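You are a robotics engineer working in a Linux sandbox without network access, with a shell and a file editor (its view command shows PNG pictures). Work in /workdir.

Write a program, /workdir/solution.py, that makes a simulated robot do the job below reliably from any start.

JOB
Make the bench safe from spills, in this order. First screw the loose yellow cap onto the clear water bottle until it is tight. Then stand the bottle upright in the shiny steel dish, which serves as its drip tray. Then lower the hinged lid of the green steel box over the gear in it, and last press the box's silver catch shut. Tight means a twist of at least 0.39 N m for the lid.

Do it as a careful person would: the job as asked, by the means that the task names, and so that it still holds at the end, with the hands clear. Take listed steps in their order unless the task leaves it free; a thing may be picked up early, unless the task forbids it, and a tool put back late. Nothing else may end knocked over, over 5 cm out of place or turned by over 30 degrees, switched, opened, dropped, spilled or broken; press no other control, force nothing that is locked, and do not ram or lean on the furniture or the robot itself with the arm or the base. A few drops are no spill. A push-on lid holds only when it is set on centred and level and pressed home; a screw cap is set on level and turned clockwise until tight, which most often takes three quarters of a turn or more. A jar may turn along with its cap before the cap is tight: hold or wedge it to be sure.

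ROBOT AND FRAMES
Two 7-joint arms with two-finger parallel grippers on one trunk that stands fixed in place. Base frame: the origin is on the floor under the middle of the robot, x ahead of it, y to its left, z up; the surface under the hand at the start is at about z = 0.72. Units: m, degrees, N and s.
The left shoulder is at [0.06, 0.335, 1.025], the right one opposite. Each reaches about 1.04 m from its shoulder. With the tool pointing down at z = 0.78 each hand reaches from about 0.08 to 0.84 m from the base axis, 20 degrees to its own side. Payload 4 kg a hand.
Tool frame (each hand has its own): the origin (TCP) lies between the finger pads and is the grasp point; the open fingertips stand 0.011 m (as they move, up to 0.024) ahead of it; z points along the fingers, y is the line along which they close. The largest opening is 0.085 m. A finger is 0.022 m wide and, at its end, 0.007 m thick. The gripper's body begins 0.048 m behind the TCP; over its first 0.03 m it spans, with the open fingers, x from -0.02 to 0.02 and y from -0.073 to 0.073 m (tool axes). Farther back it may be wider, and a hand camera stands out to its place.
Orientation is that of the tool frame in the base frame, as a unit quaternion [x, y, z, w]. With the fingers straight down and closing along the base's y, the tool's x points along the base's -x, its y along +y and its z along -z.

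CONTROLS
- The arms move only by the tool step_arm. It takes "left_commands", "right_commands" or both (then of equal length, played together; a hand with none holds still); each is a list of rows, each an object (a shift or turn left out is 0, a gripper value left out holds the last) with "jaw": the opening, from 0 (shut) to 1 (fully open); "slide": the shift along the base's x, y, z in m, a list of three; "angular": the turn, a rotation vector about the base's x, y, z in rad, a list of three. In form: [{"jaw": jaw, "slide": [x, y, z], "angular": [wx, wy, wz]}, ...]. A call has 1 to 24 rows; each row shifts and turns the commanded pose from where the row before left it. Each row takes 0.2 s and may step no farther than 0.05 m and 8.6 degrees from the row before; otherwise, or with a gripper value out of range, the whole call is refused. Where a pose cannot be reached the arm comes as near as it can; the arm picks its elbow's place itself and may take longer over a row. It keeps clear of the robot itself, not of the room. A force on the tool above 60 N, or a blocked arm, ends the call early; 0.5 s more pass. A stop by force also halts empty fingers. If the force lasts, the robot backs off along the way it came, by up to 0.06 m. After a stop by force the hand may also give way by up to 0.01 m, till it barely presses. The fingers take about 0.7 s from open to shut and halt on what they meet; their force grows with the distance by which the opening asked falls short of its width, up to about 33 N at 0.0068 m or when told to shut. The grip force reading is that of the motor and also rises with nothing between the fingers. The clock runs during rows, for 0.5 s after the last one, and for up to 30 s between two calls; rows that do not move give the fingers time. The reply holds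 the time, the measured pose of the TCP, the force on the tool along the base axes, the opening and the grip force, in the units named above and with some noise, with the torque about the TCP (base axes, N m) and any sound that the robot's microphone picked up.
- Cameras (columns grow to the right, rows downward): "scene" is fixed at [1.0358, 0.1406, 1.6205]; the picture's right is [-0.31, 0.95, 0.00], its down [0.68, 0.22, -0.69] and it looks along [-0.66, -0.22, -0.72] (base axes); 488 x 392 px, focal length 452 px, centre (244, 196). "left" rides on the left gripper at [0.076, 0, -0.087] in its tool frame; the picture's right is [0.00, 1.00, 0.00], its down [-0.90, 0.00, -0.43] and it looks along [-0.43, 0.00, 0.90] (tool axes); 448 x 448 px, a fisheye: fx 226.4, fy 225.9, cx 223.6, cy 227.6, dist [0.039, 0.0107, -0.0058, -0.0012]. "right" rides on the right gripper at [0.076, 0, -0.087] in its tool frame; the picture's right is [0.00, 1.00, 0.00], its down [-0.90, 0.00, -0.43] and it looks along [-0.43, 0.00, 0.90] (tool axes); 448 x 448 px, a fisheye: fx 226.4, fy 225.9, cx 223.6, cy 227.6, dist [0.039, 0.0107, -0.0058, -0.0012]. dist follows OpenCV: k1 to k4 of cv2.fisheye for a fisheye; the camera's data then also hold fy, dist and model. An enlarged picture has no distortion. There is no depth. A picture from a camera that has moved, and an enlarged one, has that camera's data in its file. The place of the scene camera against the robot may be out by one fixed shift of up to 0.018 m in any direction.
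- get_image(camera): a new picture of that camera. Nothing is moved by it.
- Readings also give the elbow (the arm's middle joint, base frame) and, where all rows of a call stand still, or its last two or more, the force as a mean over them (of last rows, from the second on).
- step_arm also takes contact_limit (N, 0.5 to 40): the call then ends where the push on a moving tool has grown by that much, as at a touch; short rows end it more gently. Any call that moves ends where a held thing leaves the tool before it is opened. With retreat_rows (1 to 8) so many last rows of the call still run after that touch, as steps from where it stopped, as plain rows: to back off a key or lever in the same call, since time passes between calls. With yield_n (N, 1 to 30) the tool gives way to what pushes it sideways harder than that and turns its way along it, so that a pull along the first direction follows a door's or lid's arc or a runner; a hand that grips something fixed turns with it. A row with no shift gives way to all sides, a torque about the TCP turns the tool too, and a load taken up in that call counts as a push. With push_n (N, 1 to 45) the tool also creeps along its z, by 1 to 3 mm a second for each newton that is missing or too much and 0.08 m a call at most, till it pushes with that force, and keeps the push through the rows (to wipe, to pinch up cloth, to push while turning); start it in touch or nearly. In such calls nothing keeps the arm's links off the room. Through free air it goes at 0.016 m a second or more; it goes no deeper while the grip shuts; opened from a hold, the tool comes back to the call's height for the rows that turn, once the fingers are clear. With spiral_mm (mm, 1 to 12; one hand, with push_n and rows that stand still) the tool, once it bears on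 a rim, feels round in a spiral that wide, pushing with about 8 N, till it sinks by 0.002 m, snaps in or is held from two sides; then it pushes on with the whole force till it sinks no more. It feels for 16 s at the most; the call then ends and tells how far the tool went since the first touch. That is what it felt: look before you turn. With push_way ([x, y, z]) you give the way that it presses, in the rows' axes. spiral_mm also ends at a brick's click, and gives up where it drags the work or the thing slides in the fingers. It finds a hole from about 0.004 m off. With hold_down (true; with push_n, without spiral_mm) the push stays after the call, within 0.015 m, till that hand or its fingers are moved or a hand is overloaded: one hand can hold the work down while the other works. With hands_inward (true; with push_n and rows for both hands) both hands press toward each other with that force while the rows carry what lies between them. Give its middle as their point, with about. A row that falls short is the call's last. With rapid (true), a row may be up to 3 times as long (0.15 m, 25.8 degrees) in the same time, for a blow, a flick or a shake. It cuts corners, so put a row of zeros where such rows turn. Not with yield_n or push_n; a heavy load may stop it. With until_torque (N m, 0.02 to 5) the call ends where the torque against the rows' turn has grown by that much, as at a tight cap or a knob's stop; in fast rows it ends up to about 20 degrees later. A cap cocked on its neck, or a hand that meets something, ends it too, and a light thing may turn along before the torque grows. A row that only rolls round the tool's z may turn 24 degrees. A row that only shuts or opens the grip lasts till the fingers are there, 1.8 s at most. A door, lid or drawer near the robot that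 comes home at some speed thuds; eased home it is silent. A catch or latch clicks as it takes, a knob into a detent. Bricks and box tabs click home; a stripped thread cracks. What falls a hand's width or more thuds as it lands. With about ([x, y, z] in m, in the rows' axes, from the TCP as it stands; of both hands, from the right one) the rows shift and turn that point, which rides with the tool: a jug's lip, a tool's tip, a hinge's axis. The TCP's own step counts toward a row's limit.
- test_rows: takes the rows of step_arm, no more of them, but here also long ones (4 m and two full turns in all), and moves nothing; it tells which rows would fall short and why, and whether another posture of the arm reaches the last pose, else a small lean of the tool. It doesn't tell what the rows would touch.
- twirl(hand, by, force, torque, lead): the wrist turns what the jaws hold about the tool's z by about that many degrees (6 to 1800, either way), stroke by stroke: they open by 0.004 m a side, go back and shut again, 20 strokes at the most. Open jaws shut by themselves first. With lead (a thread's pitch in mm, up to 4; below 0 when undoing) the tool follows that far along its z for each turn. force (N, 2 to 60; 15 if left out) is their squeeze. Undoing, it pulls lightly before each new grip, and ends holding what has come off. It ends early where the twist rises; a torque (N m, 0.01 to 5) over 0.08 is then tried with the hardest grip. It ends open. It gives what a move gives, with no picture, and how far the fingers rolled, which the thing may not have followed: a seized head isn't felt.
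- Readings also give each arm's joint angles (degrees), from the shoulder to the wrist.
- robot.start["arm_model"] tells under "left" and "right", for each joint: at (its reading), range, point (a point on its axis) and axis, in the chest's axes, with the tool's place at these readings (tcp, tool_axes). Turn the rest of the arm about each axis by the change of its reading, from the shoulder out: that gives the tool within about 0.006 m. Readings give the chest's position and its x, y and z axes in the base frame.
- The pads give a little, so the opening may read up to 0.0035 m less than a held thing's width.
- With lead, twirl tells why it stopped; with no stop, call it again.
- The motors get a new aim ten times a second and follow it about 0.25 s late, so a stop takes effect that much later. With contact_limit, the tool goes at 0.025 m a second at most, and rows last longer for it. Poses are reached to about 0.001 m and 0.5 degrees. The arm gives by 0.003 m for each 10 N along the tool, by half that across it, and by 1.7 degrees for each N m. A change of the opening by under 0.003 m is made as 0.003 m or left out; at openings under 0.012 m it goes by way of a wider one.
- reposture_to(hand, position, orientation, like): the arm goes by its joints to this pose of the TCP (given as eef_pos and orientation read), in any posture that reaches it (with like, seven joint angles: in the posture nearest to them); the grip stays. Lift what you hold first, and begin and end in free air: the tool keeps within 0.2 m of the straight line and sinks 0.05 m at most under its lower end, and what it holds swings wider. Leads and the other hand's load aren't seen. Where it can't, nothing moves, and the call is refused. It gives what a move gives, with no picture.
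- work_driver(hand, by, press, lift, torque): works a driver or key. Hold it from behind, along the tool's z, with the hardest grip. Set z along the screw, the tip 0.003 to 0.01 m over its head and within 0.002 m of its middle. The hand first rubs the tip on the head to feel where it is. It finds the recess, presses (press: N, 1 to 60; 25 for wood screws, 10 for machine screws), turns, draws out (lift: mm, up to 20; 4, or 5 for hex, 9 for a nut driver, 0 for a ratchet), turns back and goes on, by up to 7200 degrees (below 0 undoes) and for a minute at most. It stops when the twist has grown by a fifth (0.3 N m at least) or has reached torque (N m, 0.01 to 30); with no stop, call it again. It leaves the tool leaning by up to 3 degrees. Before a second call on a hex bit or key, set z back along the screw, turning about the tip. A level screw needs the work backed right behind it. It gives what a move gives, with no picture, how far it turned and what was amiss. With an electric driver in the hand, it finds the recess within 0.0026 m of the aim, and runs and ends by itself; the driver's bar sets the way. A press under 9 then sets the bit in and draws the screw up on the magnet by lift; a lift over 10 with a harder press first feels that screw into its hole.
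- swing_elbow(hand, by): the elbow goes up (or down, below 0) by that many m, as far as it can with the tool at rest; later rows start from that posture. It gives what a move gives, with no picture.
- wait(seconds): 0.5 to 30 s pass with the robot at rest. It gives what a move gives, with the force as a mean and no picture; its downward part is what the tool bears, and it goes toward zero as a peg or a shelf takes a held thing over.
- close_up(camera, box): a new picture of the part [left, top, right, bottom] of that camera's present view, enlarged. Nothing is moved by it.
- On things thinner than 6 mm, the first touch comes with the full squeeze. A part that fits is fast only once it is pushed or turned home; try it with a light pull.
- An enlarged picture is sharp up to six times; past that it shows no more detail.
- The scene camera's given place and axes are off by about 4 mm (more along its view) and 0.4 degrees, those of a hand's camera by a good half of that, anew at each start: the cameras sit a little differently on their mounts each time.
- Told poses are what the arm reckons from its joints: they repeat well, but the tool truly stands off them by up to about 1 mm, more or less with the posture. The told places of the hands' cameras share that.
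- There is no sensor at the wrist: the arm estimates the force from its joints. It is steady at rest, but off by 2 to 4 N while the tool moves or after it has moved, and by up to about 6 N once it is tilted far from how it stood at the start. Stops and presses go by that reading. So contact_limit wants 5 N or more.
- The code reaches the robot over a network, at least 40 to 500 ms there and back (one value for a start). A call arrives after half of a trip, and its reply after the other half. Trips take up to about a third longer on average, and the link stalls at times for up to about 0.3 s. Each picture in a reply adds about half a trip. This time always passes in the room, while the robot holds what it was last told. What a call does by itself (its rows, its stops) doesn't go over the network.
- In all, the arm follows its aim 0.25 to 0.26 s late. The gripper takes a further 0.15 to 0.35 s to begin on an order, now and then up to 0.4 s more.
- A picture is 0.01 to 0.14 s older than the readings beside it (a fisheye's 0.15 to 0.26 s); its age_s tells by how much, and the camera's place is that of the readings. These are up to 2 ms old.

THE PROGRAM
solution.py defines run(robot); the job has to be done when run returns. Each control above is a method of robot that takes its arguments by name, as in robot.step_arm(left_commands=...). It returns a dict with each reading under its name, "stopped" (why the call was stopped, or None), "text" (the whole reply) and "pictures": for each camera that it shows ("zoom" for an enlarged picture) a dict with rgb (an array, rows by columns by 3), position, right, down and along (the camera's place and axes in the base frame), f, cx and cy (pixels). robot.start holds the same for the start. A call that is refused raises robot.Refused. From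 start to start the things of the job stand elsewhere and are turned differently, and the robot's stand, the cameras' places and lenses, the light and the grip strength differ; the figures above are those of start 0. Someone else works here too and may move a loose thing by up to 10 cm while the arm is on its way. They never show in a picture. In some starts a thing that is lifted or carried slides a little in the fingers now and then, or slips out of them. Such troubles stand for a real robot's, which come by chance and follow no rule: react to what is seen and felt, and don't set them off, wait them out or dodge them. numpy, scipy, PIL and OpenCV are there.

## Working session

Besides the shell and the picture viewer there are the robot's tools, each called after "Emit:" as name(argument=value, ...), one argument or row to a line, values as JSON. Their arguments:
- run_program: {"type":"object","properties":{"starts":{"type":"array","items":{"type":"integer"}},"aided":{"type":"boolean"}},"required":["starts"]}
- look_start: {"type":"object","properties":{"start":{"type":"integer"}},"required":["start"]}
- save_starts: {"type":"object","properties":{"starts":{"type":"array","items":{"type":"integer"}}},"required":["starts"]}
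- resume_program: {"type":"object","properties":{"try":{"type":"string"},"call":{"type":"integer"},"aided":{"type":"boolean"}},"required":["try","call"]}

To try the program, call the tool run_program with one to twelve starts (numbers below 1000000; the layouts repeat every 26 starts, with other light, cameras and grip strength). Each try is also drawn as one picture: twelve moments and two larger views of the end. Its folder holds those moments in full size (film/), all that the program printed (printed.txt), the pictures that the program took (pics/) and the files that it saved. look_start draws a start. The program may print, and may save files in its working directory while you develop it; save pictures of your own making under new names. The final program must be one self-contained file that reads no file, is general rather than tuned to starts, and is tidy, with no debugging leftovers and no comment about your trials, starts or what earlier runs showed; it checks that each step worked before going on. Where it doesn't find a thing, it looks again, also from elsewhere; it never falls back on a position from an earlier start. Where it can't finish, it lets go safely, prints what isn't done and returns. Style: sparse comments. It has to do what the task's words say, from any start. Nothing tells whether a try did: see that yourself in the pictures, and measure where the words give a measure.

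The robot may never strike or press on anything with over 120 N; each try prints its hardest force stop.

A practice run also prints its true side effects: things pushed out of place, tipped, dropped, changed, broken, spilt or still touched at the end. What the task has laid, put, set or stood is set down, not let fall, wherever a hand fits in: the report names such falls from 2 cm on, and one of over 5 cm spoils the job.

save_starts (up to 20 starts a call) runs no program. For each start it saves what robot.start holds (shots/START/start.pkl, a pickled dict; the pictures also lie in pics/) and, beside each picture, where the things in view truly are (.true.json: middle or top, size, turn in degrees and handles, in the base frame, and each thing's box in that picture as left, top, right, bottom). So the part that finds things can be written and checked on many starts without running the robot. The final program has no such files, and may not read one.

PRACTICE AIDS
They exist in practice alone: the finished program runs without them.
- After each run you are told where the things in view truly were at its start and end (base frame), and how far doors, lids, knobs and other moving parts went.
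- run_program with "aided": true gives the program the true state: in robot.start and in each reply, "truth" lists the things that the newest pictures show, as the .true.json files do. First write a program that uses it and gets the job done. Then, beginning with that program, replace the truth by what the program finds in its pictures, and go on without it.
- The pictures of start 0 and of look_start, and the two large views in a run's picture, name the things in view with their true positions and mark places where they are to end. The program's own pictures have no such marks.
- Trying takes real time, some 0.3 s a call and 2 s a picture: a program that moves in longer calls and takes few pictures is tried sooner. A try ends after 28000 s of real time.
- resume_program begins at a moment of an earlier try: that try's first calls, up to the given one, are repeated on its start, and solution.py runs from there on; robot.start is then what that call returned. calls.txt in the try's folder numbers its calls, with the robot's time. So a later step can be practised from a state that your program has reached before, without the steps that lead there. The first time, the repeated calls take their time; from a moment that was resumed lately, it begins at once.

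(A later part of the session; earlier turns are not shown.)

Emit:
run_program(
  starts=[124,125,126,127,128,129,130,131,132,133,134,135],
)

```text
start 124: the program ran to its end; ended at 275 s after 180 calls; force stops 0; side effects: none; picture: runs/029_start124/film.png
truly, at the start (base frame, m): water bottle middle [0.672, -0.061, 0.826], turned -27.0 degrees; steel parts dish middle [0.478, -0.202, 0.741], turned -68.0 degrees; battery box lid middle [0.596, 0.251, 0.87], turned to 105.0 degrees (shut 0.0, open 105.0); battery box catch middle [0.403, 0.246, 0.799], turned to 90.0 degrees (shut 0.0, open 90.0); kitchen scale middle [0.43, -0.6, 0.729], turned -90.0 degrees; kitchen scale tare button middle [0.344, -0.655, 0.739], slid to -0.0 (shut 0.0, open 0.002); pliers middle [0.617, -0.632, 0.728], turned -85.0 degrees; dual charger current roller middle [0.502, 0.262, 0.754], turned to -0.0 degrees (shut 0.0, open 360.0); hex key middle [0.65, -0.48, 0.722], turned 0.0 degrees; green steel battery box middle [0.484, 0.25, 0.757], turned -90.0 degrees; cross screwdriver middle [0.705, -0.58, 0.735], turned -92.0 degrees; black dual charger middle [0.488, 0.3, 0.739], turned -90.0 degrees; power bank middle [0.492, 0.19, 0.731], turned -90.0 degrees; nut driver middle [0.75, -0.585, 0.735], turned -87.0 degrees
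truly, at the end (base frame, m): water bottle middle [0.476, -0.198, 0.84], turned 12.0 degrees; steel parts dish middle [0.478, -0.202, 0.741], turned -68.0 degrees; battery box lid middle [0.489, 0.252, 0.792], turned to -0.0 degrees (shut 0.0, open 105.0); battery box catch middle [0.407, 0.251, 0.799], turned to -0.0 degrees (shut 0.0, open 90.0); lid middle [0.476, -0.198, 0.944], turned -95.0 degrees; green steel battery box middle [0.484, 0.251, 0.757], turned -90.0 degrees; blue flight battery middle [0.651, 0.228, 0.733], turned 3.0 degrees; sponge middle [0.635, 0.35, 0.736]; green flight battery middle [0.651, 0.162, 0.733], turned -2.0 degrees; mug middle [0.635, 0.46, 0.767], turned 30.0 degrees; orange flight battery middle [0.651, 0.098, 0.733], turned 1.0 degrees
truly, parts that move: battery box lid turns from 0 (shut) to 105 (open) degrees: 105 at the start, -0 to 105 on the way, -0 at the end; battery box catch turns from 0 (shut) to 90 (open) degrees: 90 at the start, -0 to 90 on the way, -0 at the end; kitchen scale tare button slides from 0 (shut) to 2 (open) mm: -0 at the start, -0 to -0 on the way, -0 at the end; dual charger current roller turns from 0 (shut) to 360 (open) degrees: -0 at the start, -0 to -0 on the way, -0 at the end; dual charger start key slides from 0 (shut) to 2 (open) mm: -0 at the start, -0 to -0 on the way, -0 at the end; dual charger store key slides from 0 (shut) to 2 (open) mm: -0 at the start, -0 to -0 on the way, -0 at the end; dual charger power inlet slides from 0 (shut) to 0 (open) mm: -0 at the start, -0 to -0 on the way, -0 at the end; battery checker socket slides from 0 (shut) to 0 (open) mm: -0 at the start, -0 to -0 on the way, -0 at the end
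Done: the bottle is capped and in its dish, the box is shut and latched.

start 125: the program ran to its end; ended at 257 s after 175 calls; force stops 0; side effects: none; picture: runs/029_start125/film.png
truly, at the start (base frame, m): water bottle middle [0.686, -0.154, 0.826], turned -11.0 degrees; steel parts dish middle [0.477, -0.236, 0.741], turned -67.0 degrees; battery box lid middle [0.546, 0.251, 0.87], turned to 105.0 degrees (shut 0.0, open 105.0); battery box catch middle [0.353, 0.246, 0.799], turned to 90.0 degrees (shut 0.0, open 90.0); kitchen scale middle [0.38, -0.6, 0.729], turned -90.0 degrees; pliers middle [0.567, -0.632, 0.728], turned -85.0 degrees; kitchen scale tare button middle [0.294, -0.655, 0.739], slid to -0.0 (shut 0.0, open 0.002); dual charger current roller middle [0.452, 0.262, 0.754], turned to -0.0 degrees (shut 0.0, open 360.0); green steel battery box middle [0.434, 0.25, 0.757], turned -90.0 degrees; cross screwdriver middle [0.655, -0.58, 0.735], turned -92.0 degrees; hex key middle [0.6, -0.48, 0.722], turned 0.0 degrees; black dual charger middle [0.438, 0.3, 0.739], turned -90.0 degrees; power bank middle [0.442, 0.19, 0.731], turned -90.0 degrees; nut driver middle [0.7, -0.585, 0.735], turned -87.0 degrees
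truly, at the end (base frame, m): water bottle middle [0.478, -0.23, 0.84], turned 27.0 degrees; steel parts dish middle [0.477, -0.236, 0.741], turned -67.0 degrees; battery box lid middle [0.438, 0.251, 0.792], turned to -0.0 degrees (shut 0.0, open 105.0); battery box catch middle [0.357, 0.25, 0.799], turned to -0.0 degrees (shut 0.0, open 90.0); lid middle [0.478, -0.23, 0.944], turned 24.0 degrees; green steel battery box middle [0.434, 0.25, 0.757], turned -90.0 degrees; hex key middle [0.6, -0.48, 0.722], turned 0.0 degrees; blue flight battery middle [0.601, 0.228, 0.733], turned 3.0 degrees; sponge middle [0.585, 0.35, 0.736]; green flight battery middle [0.601, 0.162, 0.733], turned -2.0 degrees; grey wash bowl middle [0.763, -0.385, 0.747], turned -90.0 degrees; mug middle [0.585, 0.46, 0.767], turned 30.0 degrees; orange flight battery middle [0.601, 0.098, 0.733], turned 1.0 degrees; cross screwdriver middle [0.655, -0.58, 0.735], turned -92.0 degrees; kitchen scale middle [0.38, -0.6, 0.729], turned -90.0 degrees; pliers middle [0.567, -0.632, 0.728], turned -85.0 degrees
truly, parts that move: battery box lid turns from 0 (shut) to 105 (open) degrees: 105 at the start, -0 to 105 on the way, -0 at the end; battery box catch turns from 0 (shut) to 90 (open) degrees: 90 at the start, -0 to 90 on the way, -0 at the end; kitchen scale tare button slides from 0 (shut) to 2 (open) mm: -0 at the start, -0 to -0 on the way, -0 at the end; dual charger current roller turns from 0 (shut) to 360 (open) degrees: -0 at the start, -0 to -0 on the way, -0 at the end; dual charger start key slides from 0 (shut) to 2 (open) mm: -0 at the start, -0 to -0 on the way, -0 at the end; dual charger store key slides from 0 (shut) to 2 (open) mm: -0 at the start, -0 to -0 on the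 way, -0 at the end; battery checker socket slides from 0 (shut) to 0 (open) mm: -0 at the start, -0 to -0 on the way, -0 at the end; power station switch turns from -18 (shut) to 18 (open) degrees: -18 at the start, -18 to -18 on the way, -18 at the end
Done: the bottle is capped and in its dish, the box is shut and latched.

start 126: the program ran to its end; ended at 307 s after 180 calls; force stops 0; side effects: none; picture: runs/029_start126/film.png
truly, at the start (base frame, m): water bottle middle [0.808, -0.067, 0.826], turned 70.0 degrees; steel parts dish middle [0.504, -0.289, 0.741], turned 156.0 degrees; battery box lid middle [0.646, 0.251, 0.87], turned to 105.0 degrees (shut 0.0, open 105.0); battery box catch middle [0.453, 0.246, 0.799], turned to 90.0 degrees (shut 0.0, open 90.0); kitchen scale middle [0.48, -0.6, 0.729], turned -90.0 degrees; kitchen scale tare button middle [0.394, -0.655, 0.739], slid to -0.0 (shut 0.0, open 0.002); pliers middle [0.667, -0.632, 0.728], turned -85.0 degrees
truly, at the end (base frame, m): water bottle middle [0.506, -0.286, 0.84], turned 106.0 degrees; steel parts dish middle [0.504, -0.289, 0.741], turned 156.0 degrees; battery box lid middle [0.538, 0.252, 0.792], turned to -0.0 degrees (shut 0.0, open 105.0); battery box catch middle [0.457, 0.251, 0.799], turned to -0.0 degrees (shut 0.0, open 90.0); lid middle [0.506, -0.286, 0.944], turned 14.0 degrees; green steel battery box middle [0.534, 0.25, 0.757], turned -90.0 degrees; kitchen scale middle [0.48, -0.6, 0.729], turned -90.0 degrees; blue flight battery middle [0.701, 0.228, 0.733], turned 3.0 degrees; sponge middle [0.685, 0.35, 0.736]; green flight battery middle [0.701, 0.162, 0.733], turned -2.0 degrees; mug middle [0.685, 0.46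, 0.767], turned 30.0 degrees; orange flight battery middle [0.701, 0.098, 0.733], turned 1.0 degrees
truly, parts that move: battery box lid turns from 0 (shut) to 105 (open) degrees: 105 at the start, -0 to 105 on the way, -0 at the end; battery box catch turns from 0 (shut) to 90 (open) degrees: 90 at the start, -0 to 90 on the way, -0 at the end; kitchen scale tare button slides from 0 (shut) to 2 (open) mm: -0 at the start, -0 to -0 on the way, -0 at the end; dual charger current roller turns from 0 (shut) to 360 (open) degrees: -0 at the start, -0 to -0 on the way, -0 at the end; battery checker socket slides from 0 (shut) to 0 (open) mm: -0 at the start, -0 to -0 on the way, -0 at the end; dual charger power inlet slides from 0 (shut) to 0 (open) mm: -0 at the start, -0 to -0 on the way, -0 at the end; dual charger store key slides from 0 (shut) to 2 (open) mm: -0 at the start, -0 to -0 on the way, -0 at the end; dual charger start key slides from 0 (shut) to 2 (open) mm: -0 at the start, -0 to -0 on the way, -0 at the end
Done: the bottle is capped and in its dish, the box is shut and latched.

start 127: the program ran to its end; ended at 298 s after 182 calls; force stops 0; side effects: none; picture: runs/029_start127/film.png
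truly, at the start (base frame, m): water bottle middle [0.831, -0.192, 0.826], turned 166.0 degrees; steel parts dish middle [0.564, -0.25, 0.741], turned 60.0 degrees; battery box lid middle [0.645, 0.251, 0.87], turned to 105.0 degrees (shut 0.0, open 105.0); battery box catch middle [0.453, 0.246, 0.799], turned to 90.0 degrees (shut 0.0, open 90.0); kitchen scale tare button middle [0.394, -0.655, 0.739], slid to -0.0 (shut 0.0, open 0.002); kitchen scale middle [0.48, -0.6, 0.729], turned -90.0 degrees; dual charger current roller middle [0.552, 0.262, 0.754], turned to -0.0 degrees (shut 0.0, open 360.0); black dual charger middle [0.538, 0.3, 0.739], turned -90.0 degrees; green steel battery box middle [0.534, 0.25, 0.757], turned -90.0 degrees; power bank middle [0.542, 0.19, 0.731], turned -90.0 degrees; mug middle [0.685, 0.46, 0.767], turned 30.0 degrees; sponge middle [0.685, 0.35, 0.736]
truly, at the end (base frame, m): water bottle middle [0.564, -0.251, 0.84], turned -158.0 degrees; steel parts dish middle [0.564, -0.25, 0.741], turned 60.0 degrees; battery box lid middle [0.539, 0.252, 0.792], turned to -0.0 degrees (shut 0.0, open 105.0); battery box catch middle [0.457, 0.252, 0.799], turned to -0.0 degrees (shut 0.0, open 90.0); lid middle [0.564, -0.251, 0.944], turned 12.0 degrees; green steel battery box middle [0.534, 0.251, 0.757], turned -90.0 degrees; hex key middle [0.7, -0.48, 0.722], turned 0.0 degrees; blue flight battery middle [0.701, 0.229, 0.733], turned 3.0 degrees; sponge middle [0.685, 0.35, 0.736]; green flight battery middle [0.701, 0.163, 0.733], turned -2.0 degrees; kitchen scale middle [0.48, -0.6, 0.729], turned -90.0 degrees; mug middle [0.685, 0.46, 0.767], turned 30.0 degrees; orange flight battery middle [0.701, 0.098, 0.733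], turned 1.0 degrees; pliers middle [0.667, -0.632, 0.728], turned -85.0 degrees; cross screwdriver middle [0.755, -0.58, 0.735], turned -92.0 degrees; grey wash bowl middle [0.863, -0.385, 0.747], turned -90.0 degrees
truly, parts that move: battery box lid turns from 0 (shut) to 105 (open) degrees: 105 at the start, -0 to 105 on the way, -0 at the end; battery box catch turns from 0 (shut) to 90 (open) degrees: 90 at the start, -0 to 90 on the way, -0 at the end; kitchen scale tare button slides from 0 (shut) to 2 (open) mm: -0 at the start, -0 to -0 on the way, -0 at the end; dual charger current roller turns from 0 (shut) to 360 (open) degrees: -0 at the start, -0 to -0 on the way, -0 at the end; open drone battery socket slides from 0 (shut) to 0 (open) mm: -0 at the start, -0 to -0 on the way, -0 at the end; battery checker socket slides from 0 (shut) to 0 (open) mm: -0 at the start, -0 to -0 on the way, -0 at the end; dual charger store key slides from 0 (shut) to 2 (open) mm: -0 at the start, -0 to -0 on the way, -0 at the end; dual charger start key slides from 0 (shut) to 2 (open) mm: -0 at the start, -0 to -0 on the way, -0 at the end
Done: the bottle is capped and in its dish, the box is shut and latched.

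start 128: the program ran to its end; ended at 248 s after 180 calls; force stops 0; side effects: none; picture: runs/029_start128/film.png
truly, at the start (base frame, m): water bottle middle [0.532, -0.317, 0.826], turned -179.0 degrees; steel parts dish middle [0.698, -0.132, 0.741], turned 67.0 degrees; battery box lid middle [0.646, 0.251, 0.87], turned to 105.0 degrees (shut 0.0, open 105.0); battery box catch middle [0.453, 0.246, 0.799], turned to 90.0 degrees (shut 0.0, open 90.0); dual charger current roller middle [0.552, 0.262, 0.754], turned to -0.0 degrees (shut 0.0, open 360.0); green steel battery box middle [0.534, 0.25, 0.757], turned -90.0 degrees; power bank middle [0.542, 0.19, 0.731], turned -90.0 degrees; black dual charger middle [0.538, 0.3, 0.739], turned -90.0 degrees; lid middle [0.52, 0.0, 0.726], turned -90.0 degrees
truly, at the end (base frame, m): water bottle middle [0.7, -0.132, 0.84], turned 161.0 degrees; steel parts dish middle [0.698, -0.132, 0.741], turned 67.0 degrees; battery box lid middle [0.539, 0.252, 0.792], turned to -0.0 degrees (shut 0.0, open 105.0); battery box catch middle [0.457, 0.251, 0.799], turned to -0.0 degrees (shut 0.0, open 90.0); lid middle [0.7, -0.132, 0.944], turned -53.0 degrees; green steel battery box middle [0.534, 0.25, 0.757], turned -90.0 degrees; blue flight battery middle [0.701, 0.228, 0.733], turned 3.0 degrees; sponge middle [0.685, 0.35, 0.736]; green flight battery middle [0.701, 0.162, 0.733], turned -2.0 degrees; purple flight battery middle [0.701, 0.032, 0.733], turned -4.0 degrees; grey wash bowl middle [0.863, -0.385, 0.747], turned -90.0 degrees; mug middle [0.685, 0.46, 0.767], turned 30.0 degrees; orange flight battery middle [0.701, 0.098, 0.733], turned 1.0 degrees; red spare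 stub antenna middle [0.923, -0.155, 0.729], turned 169.0 degrees; purple battery lead middle [0.781, 0.033, 0.728]; hex key middle [0.7, -0.48, 0.722], turned 0.0 degrees
truly, parts that move: battery box lid turns from 0 (shut) to 105 (open) degrees: 105 at the start, -0 to 105 on the way, -0 at the end; battery box catch turns from 0 (shut) to 90 (open) degrees: 90 at the start, -0 to 90 on the way, -0 at the end; dual charger current roller turns from 0 (shut) to 360 (open) degrees: -0 at the start, -0 to -0 on the way, -0 at the end; kitchen scale tare button slides from 0 (shut) to 2 (open) mm: -0 at the start, -0 to -0 on the way, -0 at the end; dual charger store key slides from 0 (shut) to 2 (open) mm: -0 at the start, -0 to -0 on the way, -0 at the end; dual charger start key slides from 0 (shut) to 2 (open) mm: -0 at the start, -0 to -0 on the way, -0 at the end; dual charger left socket slides from 0 (shut) to 0 (open) mm: -0 at the start, -0 to -0 on the way, -0 at the end; battery checker socket slides from 0 (shut) to 0 (open) mm: -0 at the start, -0 to -0 on the way, -0 at the end
Done: the bottle is capped and in its dish, the box is shut and latched.

start 129: the program ran to its end; ended at 261 s after 189 calls; force stops 0; side effects: none; picture: runs/029_start129/film.png
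truly, at the start (base frame, m): water bottle middle [0.778, -0.158, 0.826], turned -57.0 degrees; steel parts dish middle [0.488, -0.434, 0.741], turned -156.0 degrees; battery box lid middle [0.596, 0.201, 0.87], turned to 105.0 degrees (shut 0.0, open 105.0); battery box catch middle [0.403, 0.196, 0.799], turned to 90.0 degrees (shut 0.0, open 90.0); lid middle [0.47, -0.05, 0.726], turned -90.0 degrees; green steel battery box middle [0.484, 0.2, 0.757], turned -90.0 degrees; black dual charger middle [0.488, 0.25, 0.739], turned -90.0 degrees; power bank middle [0.492, 0.14, 0.731], turned -90.0 degrees; purple flight battery middle [0.651, -0.018, 0.733], turned -4.0 degrees; blue flight battery middle [0.651, 0.178, 0.733], turned 3.0 degrees
truly, at the end (base frame, m): water bottle middle [0.486, -0.434, 0.84], turned -32.0 degrees; steel parts dish middle [0.488, -0.434, 0.741], turned -156.0 degrees; battery box lid middle [0.488, 0.202, 0.792], turned to -0.0 degrees (shut 0.0, open 105.0); battery box catch middle [0.407, 0.201, 0.799], turned to -0.0 degrees (shut 0.0, open 90.0); lid middle [0.486, -0.434, 0.944], turned -38.0 degrees; green steel battery box middle [0.484, 0.201, 0.757], turned -90.0 degrees; kitchen scale middle [0.43, -0.65, 0.729], turned -90.0 degrees; pliers middle [0.617, -0.682, 0.728], turned -85.0 degrees; hex key middle [0.65, -0.53, 0.722], turned 0.0 degrees; blue flight battery middle [0.651, 0.178, 0.733], turned 3.0 degrees; sponge middle [0.635, 0.3, 0.736]; green flight battery middle [0.651, 0.112, 0.733], turned -2.0 degrees; cross screwdriver middle [0.705, -0.63, 0.735], turned -92.0 degrees; mug middle [0.635, 0.41, 0.767], turned 30.0 degrees; orange flight battery middle [0.651, 0.048, 0.733], turned 1.0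 degrees; nut driver middle [0.75, -0.635, 0.735], turned -87.0 degrees
truly, parts that move: battery box lid turns from 0 (shut) to 105 (open) degrees: 105 at the start, -0 to 105 on the way, -0 at the end; battery box catch turns from 0 (shut) to 90 (open) degrees: 90 at the start, -0 to 90 on the way, -0 at the end; dual charger start key slides from 0 (shut) to 2 (open) mm: -0 at the start, -0 to -0 on the way, -0 at the end; dual charger current roller turns from 0 (shut) to 360 (open) degrees: -0 at the start, -0 to -0 on the way, -0 at the end; battery checker socket slides from 0 (shut) to 0 (open) mm: -0 at the start, -0 to -0 on the way, -0 at the end; dual charger store key slides from 0 (shut) to 2 (open) mm: -0 at the start, -0 to -0 on the way, -0 at the end; dual charger right socket slides from 0 (shut) to 0 (open) mm: -0 at the start, -0 to -0 on the way, -0 at the end; kitchen scale tare button slides from 0 (shut) to 2 (open) mm: -0 at the start, -0 to -0 on the way, -0 at the end
Done: the bottle is capped and in its dish, the box is shut and latched.

start 130: the program ran to its end; ended at 283 s after 183 calls; force stops 0; side effects: none; picture: runs/029_start130/film.png
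truly, at the start (base frame, m): water bottle middle [0.72, -0.247, 0.826], turned 32.0 degrees; steel parts dish middle [0.468, -0.406, 0.741], turned -169.0 degrees; battery box lid middle [0.596, 0.201, 0.87], turned to 105.0 degrees (shut 0.0, open 105.0); battery box catch middle [0.403, 0.196, 0.799], turned to 90.0 degrees (shut 0.0, open 90.0); green steel battery box middle [0.484, 0.2, 0.757], turned -90.0 degrees; black dual charger middle [0.488, 0.25, 0.739], turned -90.0 degrees; power bank middle [0.492, 0.14, 0.731], turned -90.0 degrees; kitchen scale tare button middle [0.344, -0.705, 0.739], slid to -0.0 (shut 0.0, open 0.002); kitchen scale middle [0.43, -0.65, 0.729], turned -90.0 degrees; blue flight battery middle [0.651, 0.178, 0.733], turned 3.0 degrees; green flight battery middle [0.651, 0.112, 0.733], turned -2.0 degrees; lid middle [0.47, -0.05, 0.726], turned -90.0 degrees
truly, at the end (base frame, m): water bottle middle [0.469, -0.403, 0.84], turned 66.0 degrees; steel parts dish middle [0.468, -0.406, 0.741], turned -169.0 degrees; battery box lid middle [0.489, 0.202, 0.792], turned to -0.0 degrees (shut 0.0, open 105.0); battery box catch middle [0.408, 0.202, 0.799], turned to -0.0 degrees (shut 0.0, open 90.0); lid middle [0.469, -0.403, 0.944], turned -8.0 degrees; green steel battery box middle [0.485, 0.201, 0.757], turned -91.0 degrees; kitchen scale middle [0.43, -0.65, 0.729], turned -90.0 degrees; hex key middle [0.65, -0.53, 0.722], turned 0.0 degrees; pliers middle [0.617, -0.682, 0.728], turned -85.0 degrees; blue flight battery middle [0.651, 0.178, 0.733], turned 3.0 degrees; sponge middle [0.635, 0.3, 0.736]; green flight battery middle [0.651, 0.112, 0.733], turned -2.0 degrees; mug middle [0.635, 0.41, 0.767],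 turned 30.0 degrees; cross screwdriver middle [0.705, -0.63, 0.735], turned -92.0 degrees; orange flight battery middle [0.651, 0.048, 0.733], turned 1.0 degrees
truly, parts that move: battery box lid turns from 0 (shut) to 105 (open) degrees: 105 at the start, -0 to 105 on the way, -0 at the end; battery box catch turns from 0 (shut) to 90 (open) degrees: 90 at the start, -0 to 90 on the way, -0 at the end; kitchen scale tare button slides from 0 (shut) to 2 (open) mm: -0 at the start, -0 to -0 on the way, -0 at the end; dual charger current roller turns from 0 (shut) to 360 (open) degrees: -0 at the start, -0 to -0 on the way, -0 at the end; dual charger start key slides from 0 (shut) to 2 (open) mm: -0 at the start, -0 to -0 on the way, -0 at the end; dual charger store key slides from 0 (shut) to 2 (open) mm: -0 at the start, -0 to -0 on the way, -0 at the end; battery checker socket slides from 0 (shut) to 0 (open) mm: -0 at the start, -0 to -0 on the way, -0 at the end; dual charger right socket slides from 0 (shut) to 0 (open) mm: -0 at the start, -0 to -0 on the way, -0 at the end
Done: the bottle is capped and in its dish, the box is shut and latched.

start 131: the program ran to its end; ended at 340 s after 182 calls; force stops 0; side effects: none; picture: runs/029_start131/film.png
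truly, at the start (base frame, m): water bottle middle [0.669, -0.168, 0.826], turned -180.0 degrees; steel parts dish middle [0.59, -0.397, 0.741], turned 8.0 degrees; battery box lid middle [0.595, 0.201, 0.87], turned to 105.0 degrees (shut 0.0, open 105.0); battery box catch middle [0.403, 0.196, 0.799], turned to 90.0 degrees (shut 0.0, open 90.0); kitchen scale tare button middle [0.344, -0.705, 0.739], slid to -0.0 (shut 0.0, open 0.002); kitchen scale middle [0.43, -0.65, 0.729], turned -90.0 degrees; green steel battery box middle [0.484, 0.2, 0.757], turned -90.0 degrees; black dual charger middle [0.488, 0.25, 0.739], turned -90.0 degrees; power bank middle [0.492, 0.14, 0.731], turned -90.0 degrees
truly, at the end (base frame, m): water bottle middle [0.591, -0.398, 0.84], turned 177.0 degrees; steel parts dish middle [0.59, -0.397, 0.741], turned 8.0 degrees; battery box lid middle [0.488, 0.201, 0.792], turned to -0.0 degrees (shut 0.0, open 105.0); battery box catch middle [0.407, 0.2, 0.799], turned to -0.0 degrees (shut 0.0, open 90.0); lid middle [0.591, -0.398, 0.944], turned -27.0 degrees; green steel battery box middle [0.484, 0.2, 0.757], turned -90.0 degrees; hex key middle [0.65, -0.53, 0.722], turned 0.0 degrees; kitchen scale middle [0.43, -0.65, 0.729], turned -90.0 degrees; pliers middle [0.617, -0.682, 0.728], turned -85.0 degrees; cross screwdriver middle [0.705, -0.63, 0.735], turned -92.0 degrees; blue flight battery middle [0.651, 0.179, 0.733], turned 3.0 degrees; sponge middle [0.635, 0.3, 0.736]; green flight battery middle [0.651, 0.113, 0.733], turned -2.0 degrees; nut driver middle [0.75, -0.635, 0.735], turned -87.0 degrees; grey wash bowl middle [0.813, -0.435, 0.747], turned -90.0 degrees; mug middle [0.635, 0.41, 0.767], turned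 30.0 degrees
truly, parts that move: battery box lid turns from 0 (shut) to 105 (open) degrees: 105 at the start, -0 to 105 on the way, -0 at the end; battery box catch turns from 0 (shut) to 90 (open) degrees: 90 at the start, -0 to 90 on the way, -0 at the end; kitchen scale tare button slides from 0 (shut) to 2 (open) mm: -0 at the start, -0 to -0 on the way, -0 at the end; dual charger current roller turns from 0 (shut) to 360 (open) degrees: -0 at the start, -0 to -0 on the way, -0 at the end; dual charger start key slides from 0 (shut) to 2 (open) mm: -0 at the start, -0 to -0 on the way, -0 at the end; dual charger store key slides from 0 (shut) to 2 (open) mm: -0 at the start, -0 to -0 on the way, -0 at the end; dual charger power inlet slides from 0 (shut) to 0 (open) mm: -0 at the start, -0 to -0 on the way, -0 at the end; battery checker socket slides from 0 (shut) to 0 (open) mm: -0 at the start, -0 to -0 on the way, -0 at the end
Done: the bottle is capped and in its dish, the box is shut and latched.

start 132: the program ran to its end; ended at 333 s after 178 calls; force stops 0; side effects: none; picture: runs/029_start132/film.png
truly, at the start (base frame, m): water bottle middle [0.726, -0.188, 0.826], turned 59.0 degrees; steel parts dish middle [0.499, -0.224, 0.741], turned -4.0 degrees; battery box lid middle [0.596, 0.301, 0.87], turned to 105.0 degrees (shut 0.0, open 105.0); battery box catch middle [0.403, 0.296, 0.799], turned to 90.0 degrees (shut 0.0, open 90.0); dual charger current roller middle [0.502, 0.312, 0.754], turned to -0.0 degrees (shut 0.0, open 360.0); kitchen scale middle [0.43, -0.55, 0.729], turned -90.0 degrees; green steel battery box middle [0.484, 0.3, 0.757], turned -90.0 degrees; kitchen scale tare button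 middle [0.344, -0.605, 0.739], slid to -0.0 (shut 0.0, open 0.002); power bank middle [0.492, 0.24, 0.731], turned -90.0 degrees; black dual charger middle [0.488, 0.35, 0.739], turned -90.0 degrees; pliers middle [0.617, -0.582, 0.728], turned -85.0 degrees
truly, at the end (base frame, m): water bottle middle [0.499, -0.222, 0.84], turned 112.0 degrees; steel parts dish middle [0.499, -0.224, 0.741], turned -4.0 degrees; battery box lid middle [0.488, 0.301, 0.792], turned to -0.0 degrees (shut 0.0, open 105.0); battery box catch middle [0.407, 0.3, 0.799], turned to -0.0 degrees (shut 0.0, open 90.0); lid middle [0.499, -0.222, 0.944], turned -24.0 degrees; green steel battery box middle [0.484, 0.3, 0.757], turned -90.0 degrees; hex key middle [0.65, -0.43, 0.722], turned 0.0 degrees; blue flight battery middle [0.651, 0.278, 0.733], turned 3.0 degrees; kitchen scale middle [0.43, -0.55, 0.729], turned -90.0 degrees; sponge middle [0.635, 0.4, 0.736]; green flight battery middle [0.651, 0.212, 0.733], turned -2.0 degrees; mug middle [0.635, 0.51, 0.767], turned 30.0 degrees; pliers middle [0.617, -0.582, 0.728], turned -85.0 degrees; cross screwdriver middle [0.705, -0.53, 0.735], turned -92.0 degrees; orange flight battery middle [0.651, 0.148, 0.733], turned 1.0 degrees; grey wash bowl middle [0.813, -0.335, 0.747], turned -90.0 degrees
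truly, parts that move: battery box lid turns from 0 (shut) to 105 (open) degrees: 105 at the start, -0 to 105 on the way, -0 at the end; battery box catch turns from 0 (shut) to 90 (open) degrees: 90 at the start, -0 to 90 on the way, -0 at the end; dual charger current roller turns from 0 (shut) to 360 (open) degrees: -0 at the start, -0 to -0 on the way, -0 at the end; kitchen scale tare button slides from 0 (shut) to 2 (open) mm: -0 at the start, -0 to -0 on the way, -0 at the end; dual charger start key slides from 0 (shut) to 2 (open) mm: -0 at the start, -0 to -0 on the way, -0 at the end; dual charger store key slides from 0 (shut) to 2 (open) mm: -0 at the start, -0 to -0 on the way, -0 at the end; open drone battery socket slides from 0 (shut) to 0 (open) mm: -0 at the start, -0 to -0 on the way, -0 at the end; battery checker socket slides from 0 (shut) to 0 (open) mm: -0 at the start, -0 to -0 on the way, -0 at the end
Done: the bottle is capped and in its dish, the box is shut and latched.

start 133: the program ran to its end; ended at 256 s after 178 calls; force stops 0; side effects: none; picture: runs/029_start133/film.png
truly, at the start (base frame, m): water bottle middle [0.456, -0.281, 0.826], turned 85.0 degrees; steel parts dish middle [0.601, -0.328, 0.741], turned -101.0 degrees; battery box lid middle [0.595, 0.251, 0.87], turned to 105.0 degrees (shut 0.0, open 105.0); battery box catch middle [0.403, 0.246, 0.799], turned to 90.0 degrees (shut 0.0, open 90.0); green steel battery box middle [0.484, 0.25, 0.757], turned -90.0 degrees; power bank middle [0.492, 0.19, 0.731], turned -90.0 degrees; black dual charger middle [0.488, 0.3, 0.739], turned -90.0 degrees; lid middle [0.47, 0.0, 0.726], turned -90.0 degrees; green flight battery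 middle [0.651, 0.163, 0.733], turned -2.0 degrees; blue flight battery middle [0.651, 0.229, 0.733], turned 3.0 degrees; orange flight battery middle [0.651, 0.098, 0.733], turned 1.0 degrees; sponge middle [0.635, 0.35, 0.736]; purple flight battery middle [0.651, 0.032, 0.733], turned -4.0 degrees
truly, at the end (base frame, m): water bottle middle [0.6, -0.331, 0.84], turned 52.0 degrees; steel parts dish middle [0.601, -0.328, 0.741], turned -101.0 degrees; battery box lid middle [0.49, 0.252, 0.792], turned to -0.0 degrees (shut 0.0, open 105.0); battery box catch middle [0.408, 0.251, 0.799], turned to -0.0 degrees (shut 0.0, open 90.0); lid middle [0.6, -0.331, 0.944], turned -56.0 degrees; green steel battery box middle [0.485, 0.251, 0.757], turned -91.0 degrees; hex key middle [0.65, -0.48, 0.722], turned 0.0 degrees; cross screwdriver middle [0.705, -0.58, 0.735], turned -92.0 degrees; pliers middle [0.617, -0.632, 0.728], turned -85.0 degrees; kitchen scale middle [0.43, -0.6, 0.729], turned -90.0 degrees; blue flight battery middle [0.651, 0.229, 0.733], turned 3.0 degrees; grey wash bowl middle [0.813, -0.385, 0.747], turned -90.0 degrees; sponge middle [0.635, 0.35, 0.736]; green flight battery middle [0.651, 0.163, 0.733], turned -2.0 degrees; nut driver middle [0.75, -0.585, 0.735], turned -87.0 degrees; mug middle [0.635, 0.46, 0.767], turned 30.0 degrees
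truly, parts that move: battery box lid turns from 0 (shut) to 105 (open) degrees: 105 at the start, -0 to 105 on the way, -0 at the end; battery box catch turns from 0 (shut) to 90 (open) degrees: 90 at the start, -0 to 90 on the way, -0 at the end; dual charger current roller turns from 0 (shut) to 360 (open) degrees: -0 at the start, -0 to -0 on the way, -0 at the end; dual charger start key slides from 0 (shut) to 2 (open) mm: -0 at the start, -0 to -0 on the way, -0 at the end; dual charger store key slides from 0 (shut) to 2 (open) mm: -0 at the start, -0 to -0 on the way, -0 at the end; dual charger right socket slides from 0 (shut) to 0 (open) mm: -0 at the start, -0 to -0 on the way, -0 at the end; kitchen scale tare button slides from 0 (shut) to 2 (open) mm: -0 at the start, -0 to -0 on the way, -0 at the end; power station switch turns from -18 (shut) to 18 (open) degrees: -18 at the start, -18 to -18 on the way, -18 at the end
Done: the bottle is capped and in its dish, the box is shut and latched.

start 134: the program ran to its end; ended at 282 s after 188 calls; force stops 0; side effects: none; picture: runs/029_start134/film.png
truly, at the start (base frame, m): water bottle middle [0.408, -0.063, 0.826], turned 135.0 degrees; steel parts dish middle [0.485, -0.232, 0.741], turned 141.0 degrees; battery box lid middle [0.546, 0.301, 0.87], turned to 105.0 degrees (shut 0.0, open 105.0); battery box catch middle [0.353, 0.296, 0.799], turned to 90.0 degrees (shut 0.0, open 90.0); lid middle [0.42, 0.05, 0.726], turned -90.0 degrees
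truly, at the end (base frame, m): water bottle middle [0.484, -0.23, 0.84], turned 114.0 degrees; steel parts dish middle [0.485, -0.232, 0.741], turned 141.0 degrees; battery box lid middle [0.439, 0.303, 0.792], turned to -0.0 degrees (shut 0.0, open 105.0); battery box catch middle [0.358, 0.303, 0.799], turned to -0.0 degrees (shut 0.0, open 90.0); lid middle [0.484, -0.23, 0.944], turned -8.0 degrees; green steel battery box middle [0.435, 0.302, 0.757], turned -91.0 degrees; blue flight battery middle [0.601, 0.278, 0.733], turned 3.0 degrees; sponge middle [0.585, 0.4, 0.736]; green flight battery middle [0.601, 0.212, 0.733], turned -2.0 degrees; mug middle [0.585, 0.51, 0.767], turned 30.0 degrees; orange flight battery middle [0.601, 0.148, 0.733], turned 1.0 degrees; grey wash bowl middle [0.763, -0.335, 0.747], turned -90.0 degrees; kitchen scale middle [0.38, -0.55, 0.729], turned -90.0 degrees
truly, parts that move: battery box lid turns from 0 (shut) to 105 (open) degrees: 105 at the start, -0 to 105 on the way, -0 at the end; battery box catch turns from 0 (shut) to 90 (open) degrees: 90 at the start, -0 to 90 on the way, -0 at the end; dual charger current roller turns from 0 (shut) to 360 (open) degrees: -0 at the start, -0 to -0 on the way, -0 at the end; dual charger start key slides from 0 (shut) to 2 (open) mm: -0 at the start, -0 to -0 on the way, -0 at the end; dual charger store key slides from 0 (shut) to 2 (open) mm: -0 at the start, -0 to -0 on the way, -0 at the end; dual charger right socket slides from 0 (shut) to 0 (open) mm: -0 at the start, -0 to -0 on the way, -0 at the end; kitchen scale tare button slides from 0 (shut) to 2 (open) mm: -0 at the start, -0 to -0 on the way, -0 at the end; power station switch turns from -18 (shut) to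 18 (open) degrees: -18 at the start, -18 to -18 on the way, -18 at the end
Trying to lower the box's lid: the box is no longer where it stood
Trying to lower the box's lid: the box is no longer where it stood
Done: the bottle is capped and in its dish, the box is shut and latched.

start 135: the program ran to its end; ended at 296 s after 170 calls; force stops 0; side effects: none; picture: runs/029_start135/film.png
truly, at the start (base frame, m): water bottle middle [0.465, -0.222, 0.826], turned 19.0 degrees; steel parts dish middle [0.46, -0.386, 0.741], turned -141.0 degrees; battery box lid middle [0.546, 0.201, 0.87], turned to 105.0 degrees (shut 0.0, open 105.0); battery box catch middle [0.353, 0.196, 0.799], turned to 90.0 degrees (shut 0.0, open 90.0); lid middle [0.42, -0.05, 0.726], turned -90.0 degrees
truly, at the end (base frame, m): water bottle middle [0.458, -0.391, 0.84], turned 0.0 degrees; steel parts dish middle [0.46, -0.386, 0.741], turned -141.0 degrees; battery box lid middle [0.439, 0.201, 0.792], turned to -0.0 degrees (shut 0.0, open 105.0); battery box catch middle [0.357, 0.2, 0.799], turned to 0.0 degrees (shut 0.0, open 90.0); lid middle [0.458, -0.391, 0.944], turned -23.0 degrees; green steel battery box middle [0.434, 0.2, 0.757], turned -90.0 degrees; kitchen scale middle [0.38, -0.65, 0.729], turned -90.0 degrees; hex key middle [0.6, -0.53, 0.722], turned 0.0 degrees; pliers middle [0.567, -0.682, 0.728], turned -85.0 degrees; blue flight battery middle [0.601, 0.178, 0.733], turned 3.0 degrees; cross screwdriver middle [0.655, -0.63, 0.735], turned -92.0 degrees; sponge middle [0.585, 0.3, 0.736]; green flight battery middle [0.601, 0.112, 0.733], turned -2.0 degrees; mug middle [0.585, 0.41, 0.767], turned 30.0 degrees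; orange flight battery middle [0.601, 0.048, 0.733], turned 1.0 degrees; nut driver middle [0.7, -0.635, 0.735], turned -87.0 degrees
truly, parts that move: battery box lid turns from 0 (shut) to 105 (open) degrees: 105 at the start, -0 to 105 on the way, -0 at the end; battery box catch turns from 0 (shut) to 90 (open) degrees: 90 at the start, 0 to 90 on the way, 0 at the end; dual charger current roller turns from 0 (shut) to 360 (open) degrees: -0 at the start, -0 to -0 on the way, -0 at the end; dual charger start key slides from 0 (shut) to 2 (open) mm: -0 at the start, -0 to -0 on the way, -0 at the end; dual charger store key slides from 0 (shut) to 2 (open) mm: -0 at the start, -0 to -0 on the way, -0 at the end; dual charger left socket slides from 0 (shut) to 0 (open) mm: -0 at the start, -0 to -0 on the way, -0 at the end; dual charger right socket slides from 0 (shut) to 0 (open) mm: -0 at the start, -0 to -0 on the way, -0 at the end; kitchen scale tare button slides from 0 (shut) to 2 (open) mm: -0 at the start, -0 to -0 on the way, -0 at the end
Done: the bottle is capped and in its dish, the box is shut and latched.
```

```bash
cd /workdir && ls && grep -n check_box runs/029_start134/dev.txt; cat runs/029_start134/printed.txt; wc -l dev/job.py dev/vision.py; cat build.sh
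```

```text
__pycache__
build.sh
dev
mont.py
pics
runs
shots
show.py
solution.py
start0
tab.py
102:FIT check_box_in_place/measure_box 72 olive [0.5237 0.3081 0.79  ] d [1.3 9.  0. ] rot [ 0.   0.  -0.2] q 0.62
114:FIT check_box_in_place/measure_box 75 olive [0.5237 0.3081 0.79  ] d [1.2 9.7 0. ] rot [ 0.   0.  -0.2] q 0.59
125:FIT check_box_in_place/measure_box 78 olive [0.5236 0.3074 0.79  ] d [0.7 6.5 0. ] rot [0.  0.  0.1] q 0.59
142:FIT check_box_in_place/measure_box 81 olive [0.5222 0.2972 0.79  ] d [-0.1 -4.9  0. ] rot [ 0.   0.  -0.3] q 0.52
Trying to lower the box's lid: the box is no longer where it stood
Trying to lower the box's lid: the box is no longer where it stood
Done: the bottle is capped and in its dish, the box is shut and latched.
  814 dev/job.py
  359 dev/vision.py
 1173 total
#!/bin/sh
cd /workdir
if [ "$1" = final ]; then cat dev/vision.py dev/job.py > solution.py; else cat dev/vision.py dev/job.py dev/logger.py > solution.py; fi
python3 -m py_compile solution.py && wc -l solution.py
```

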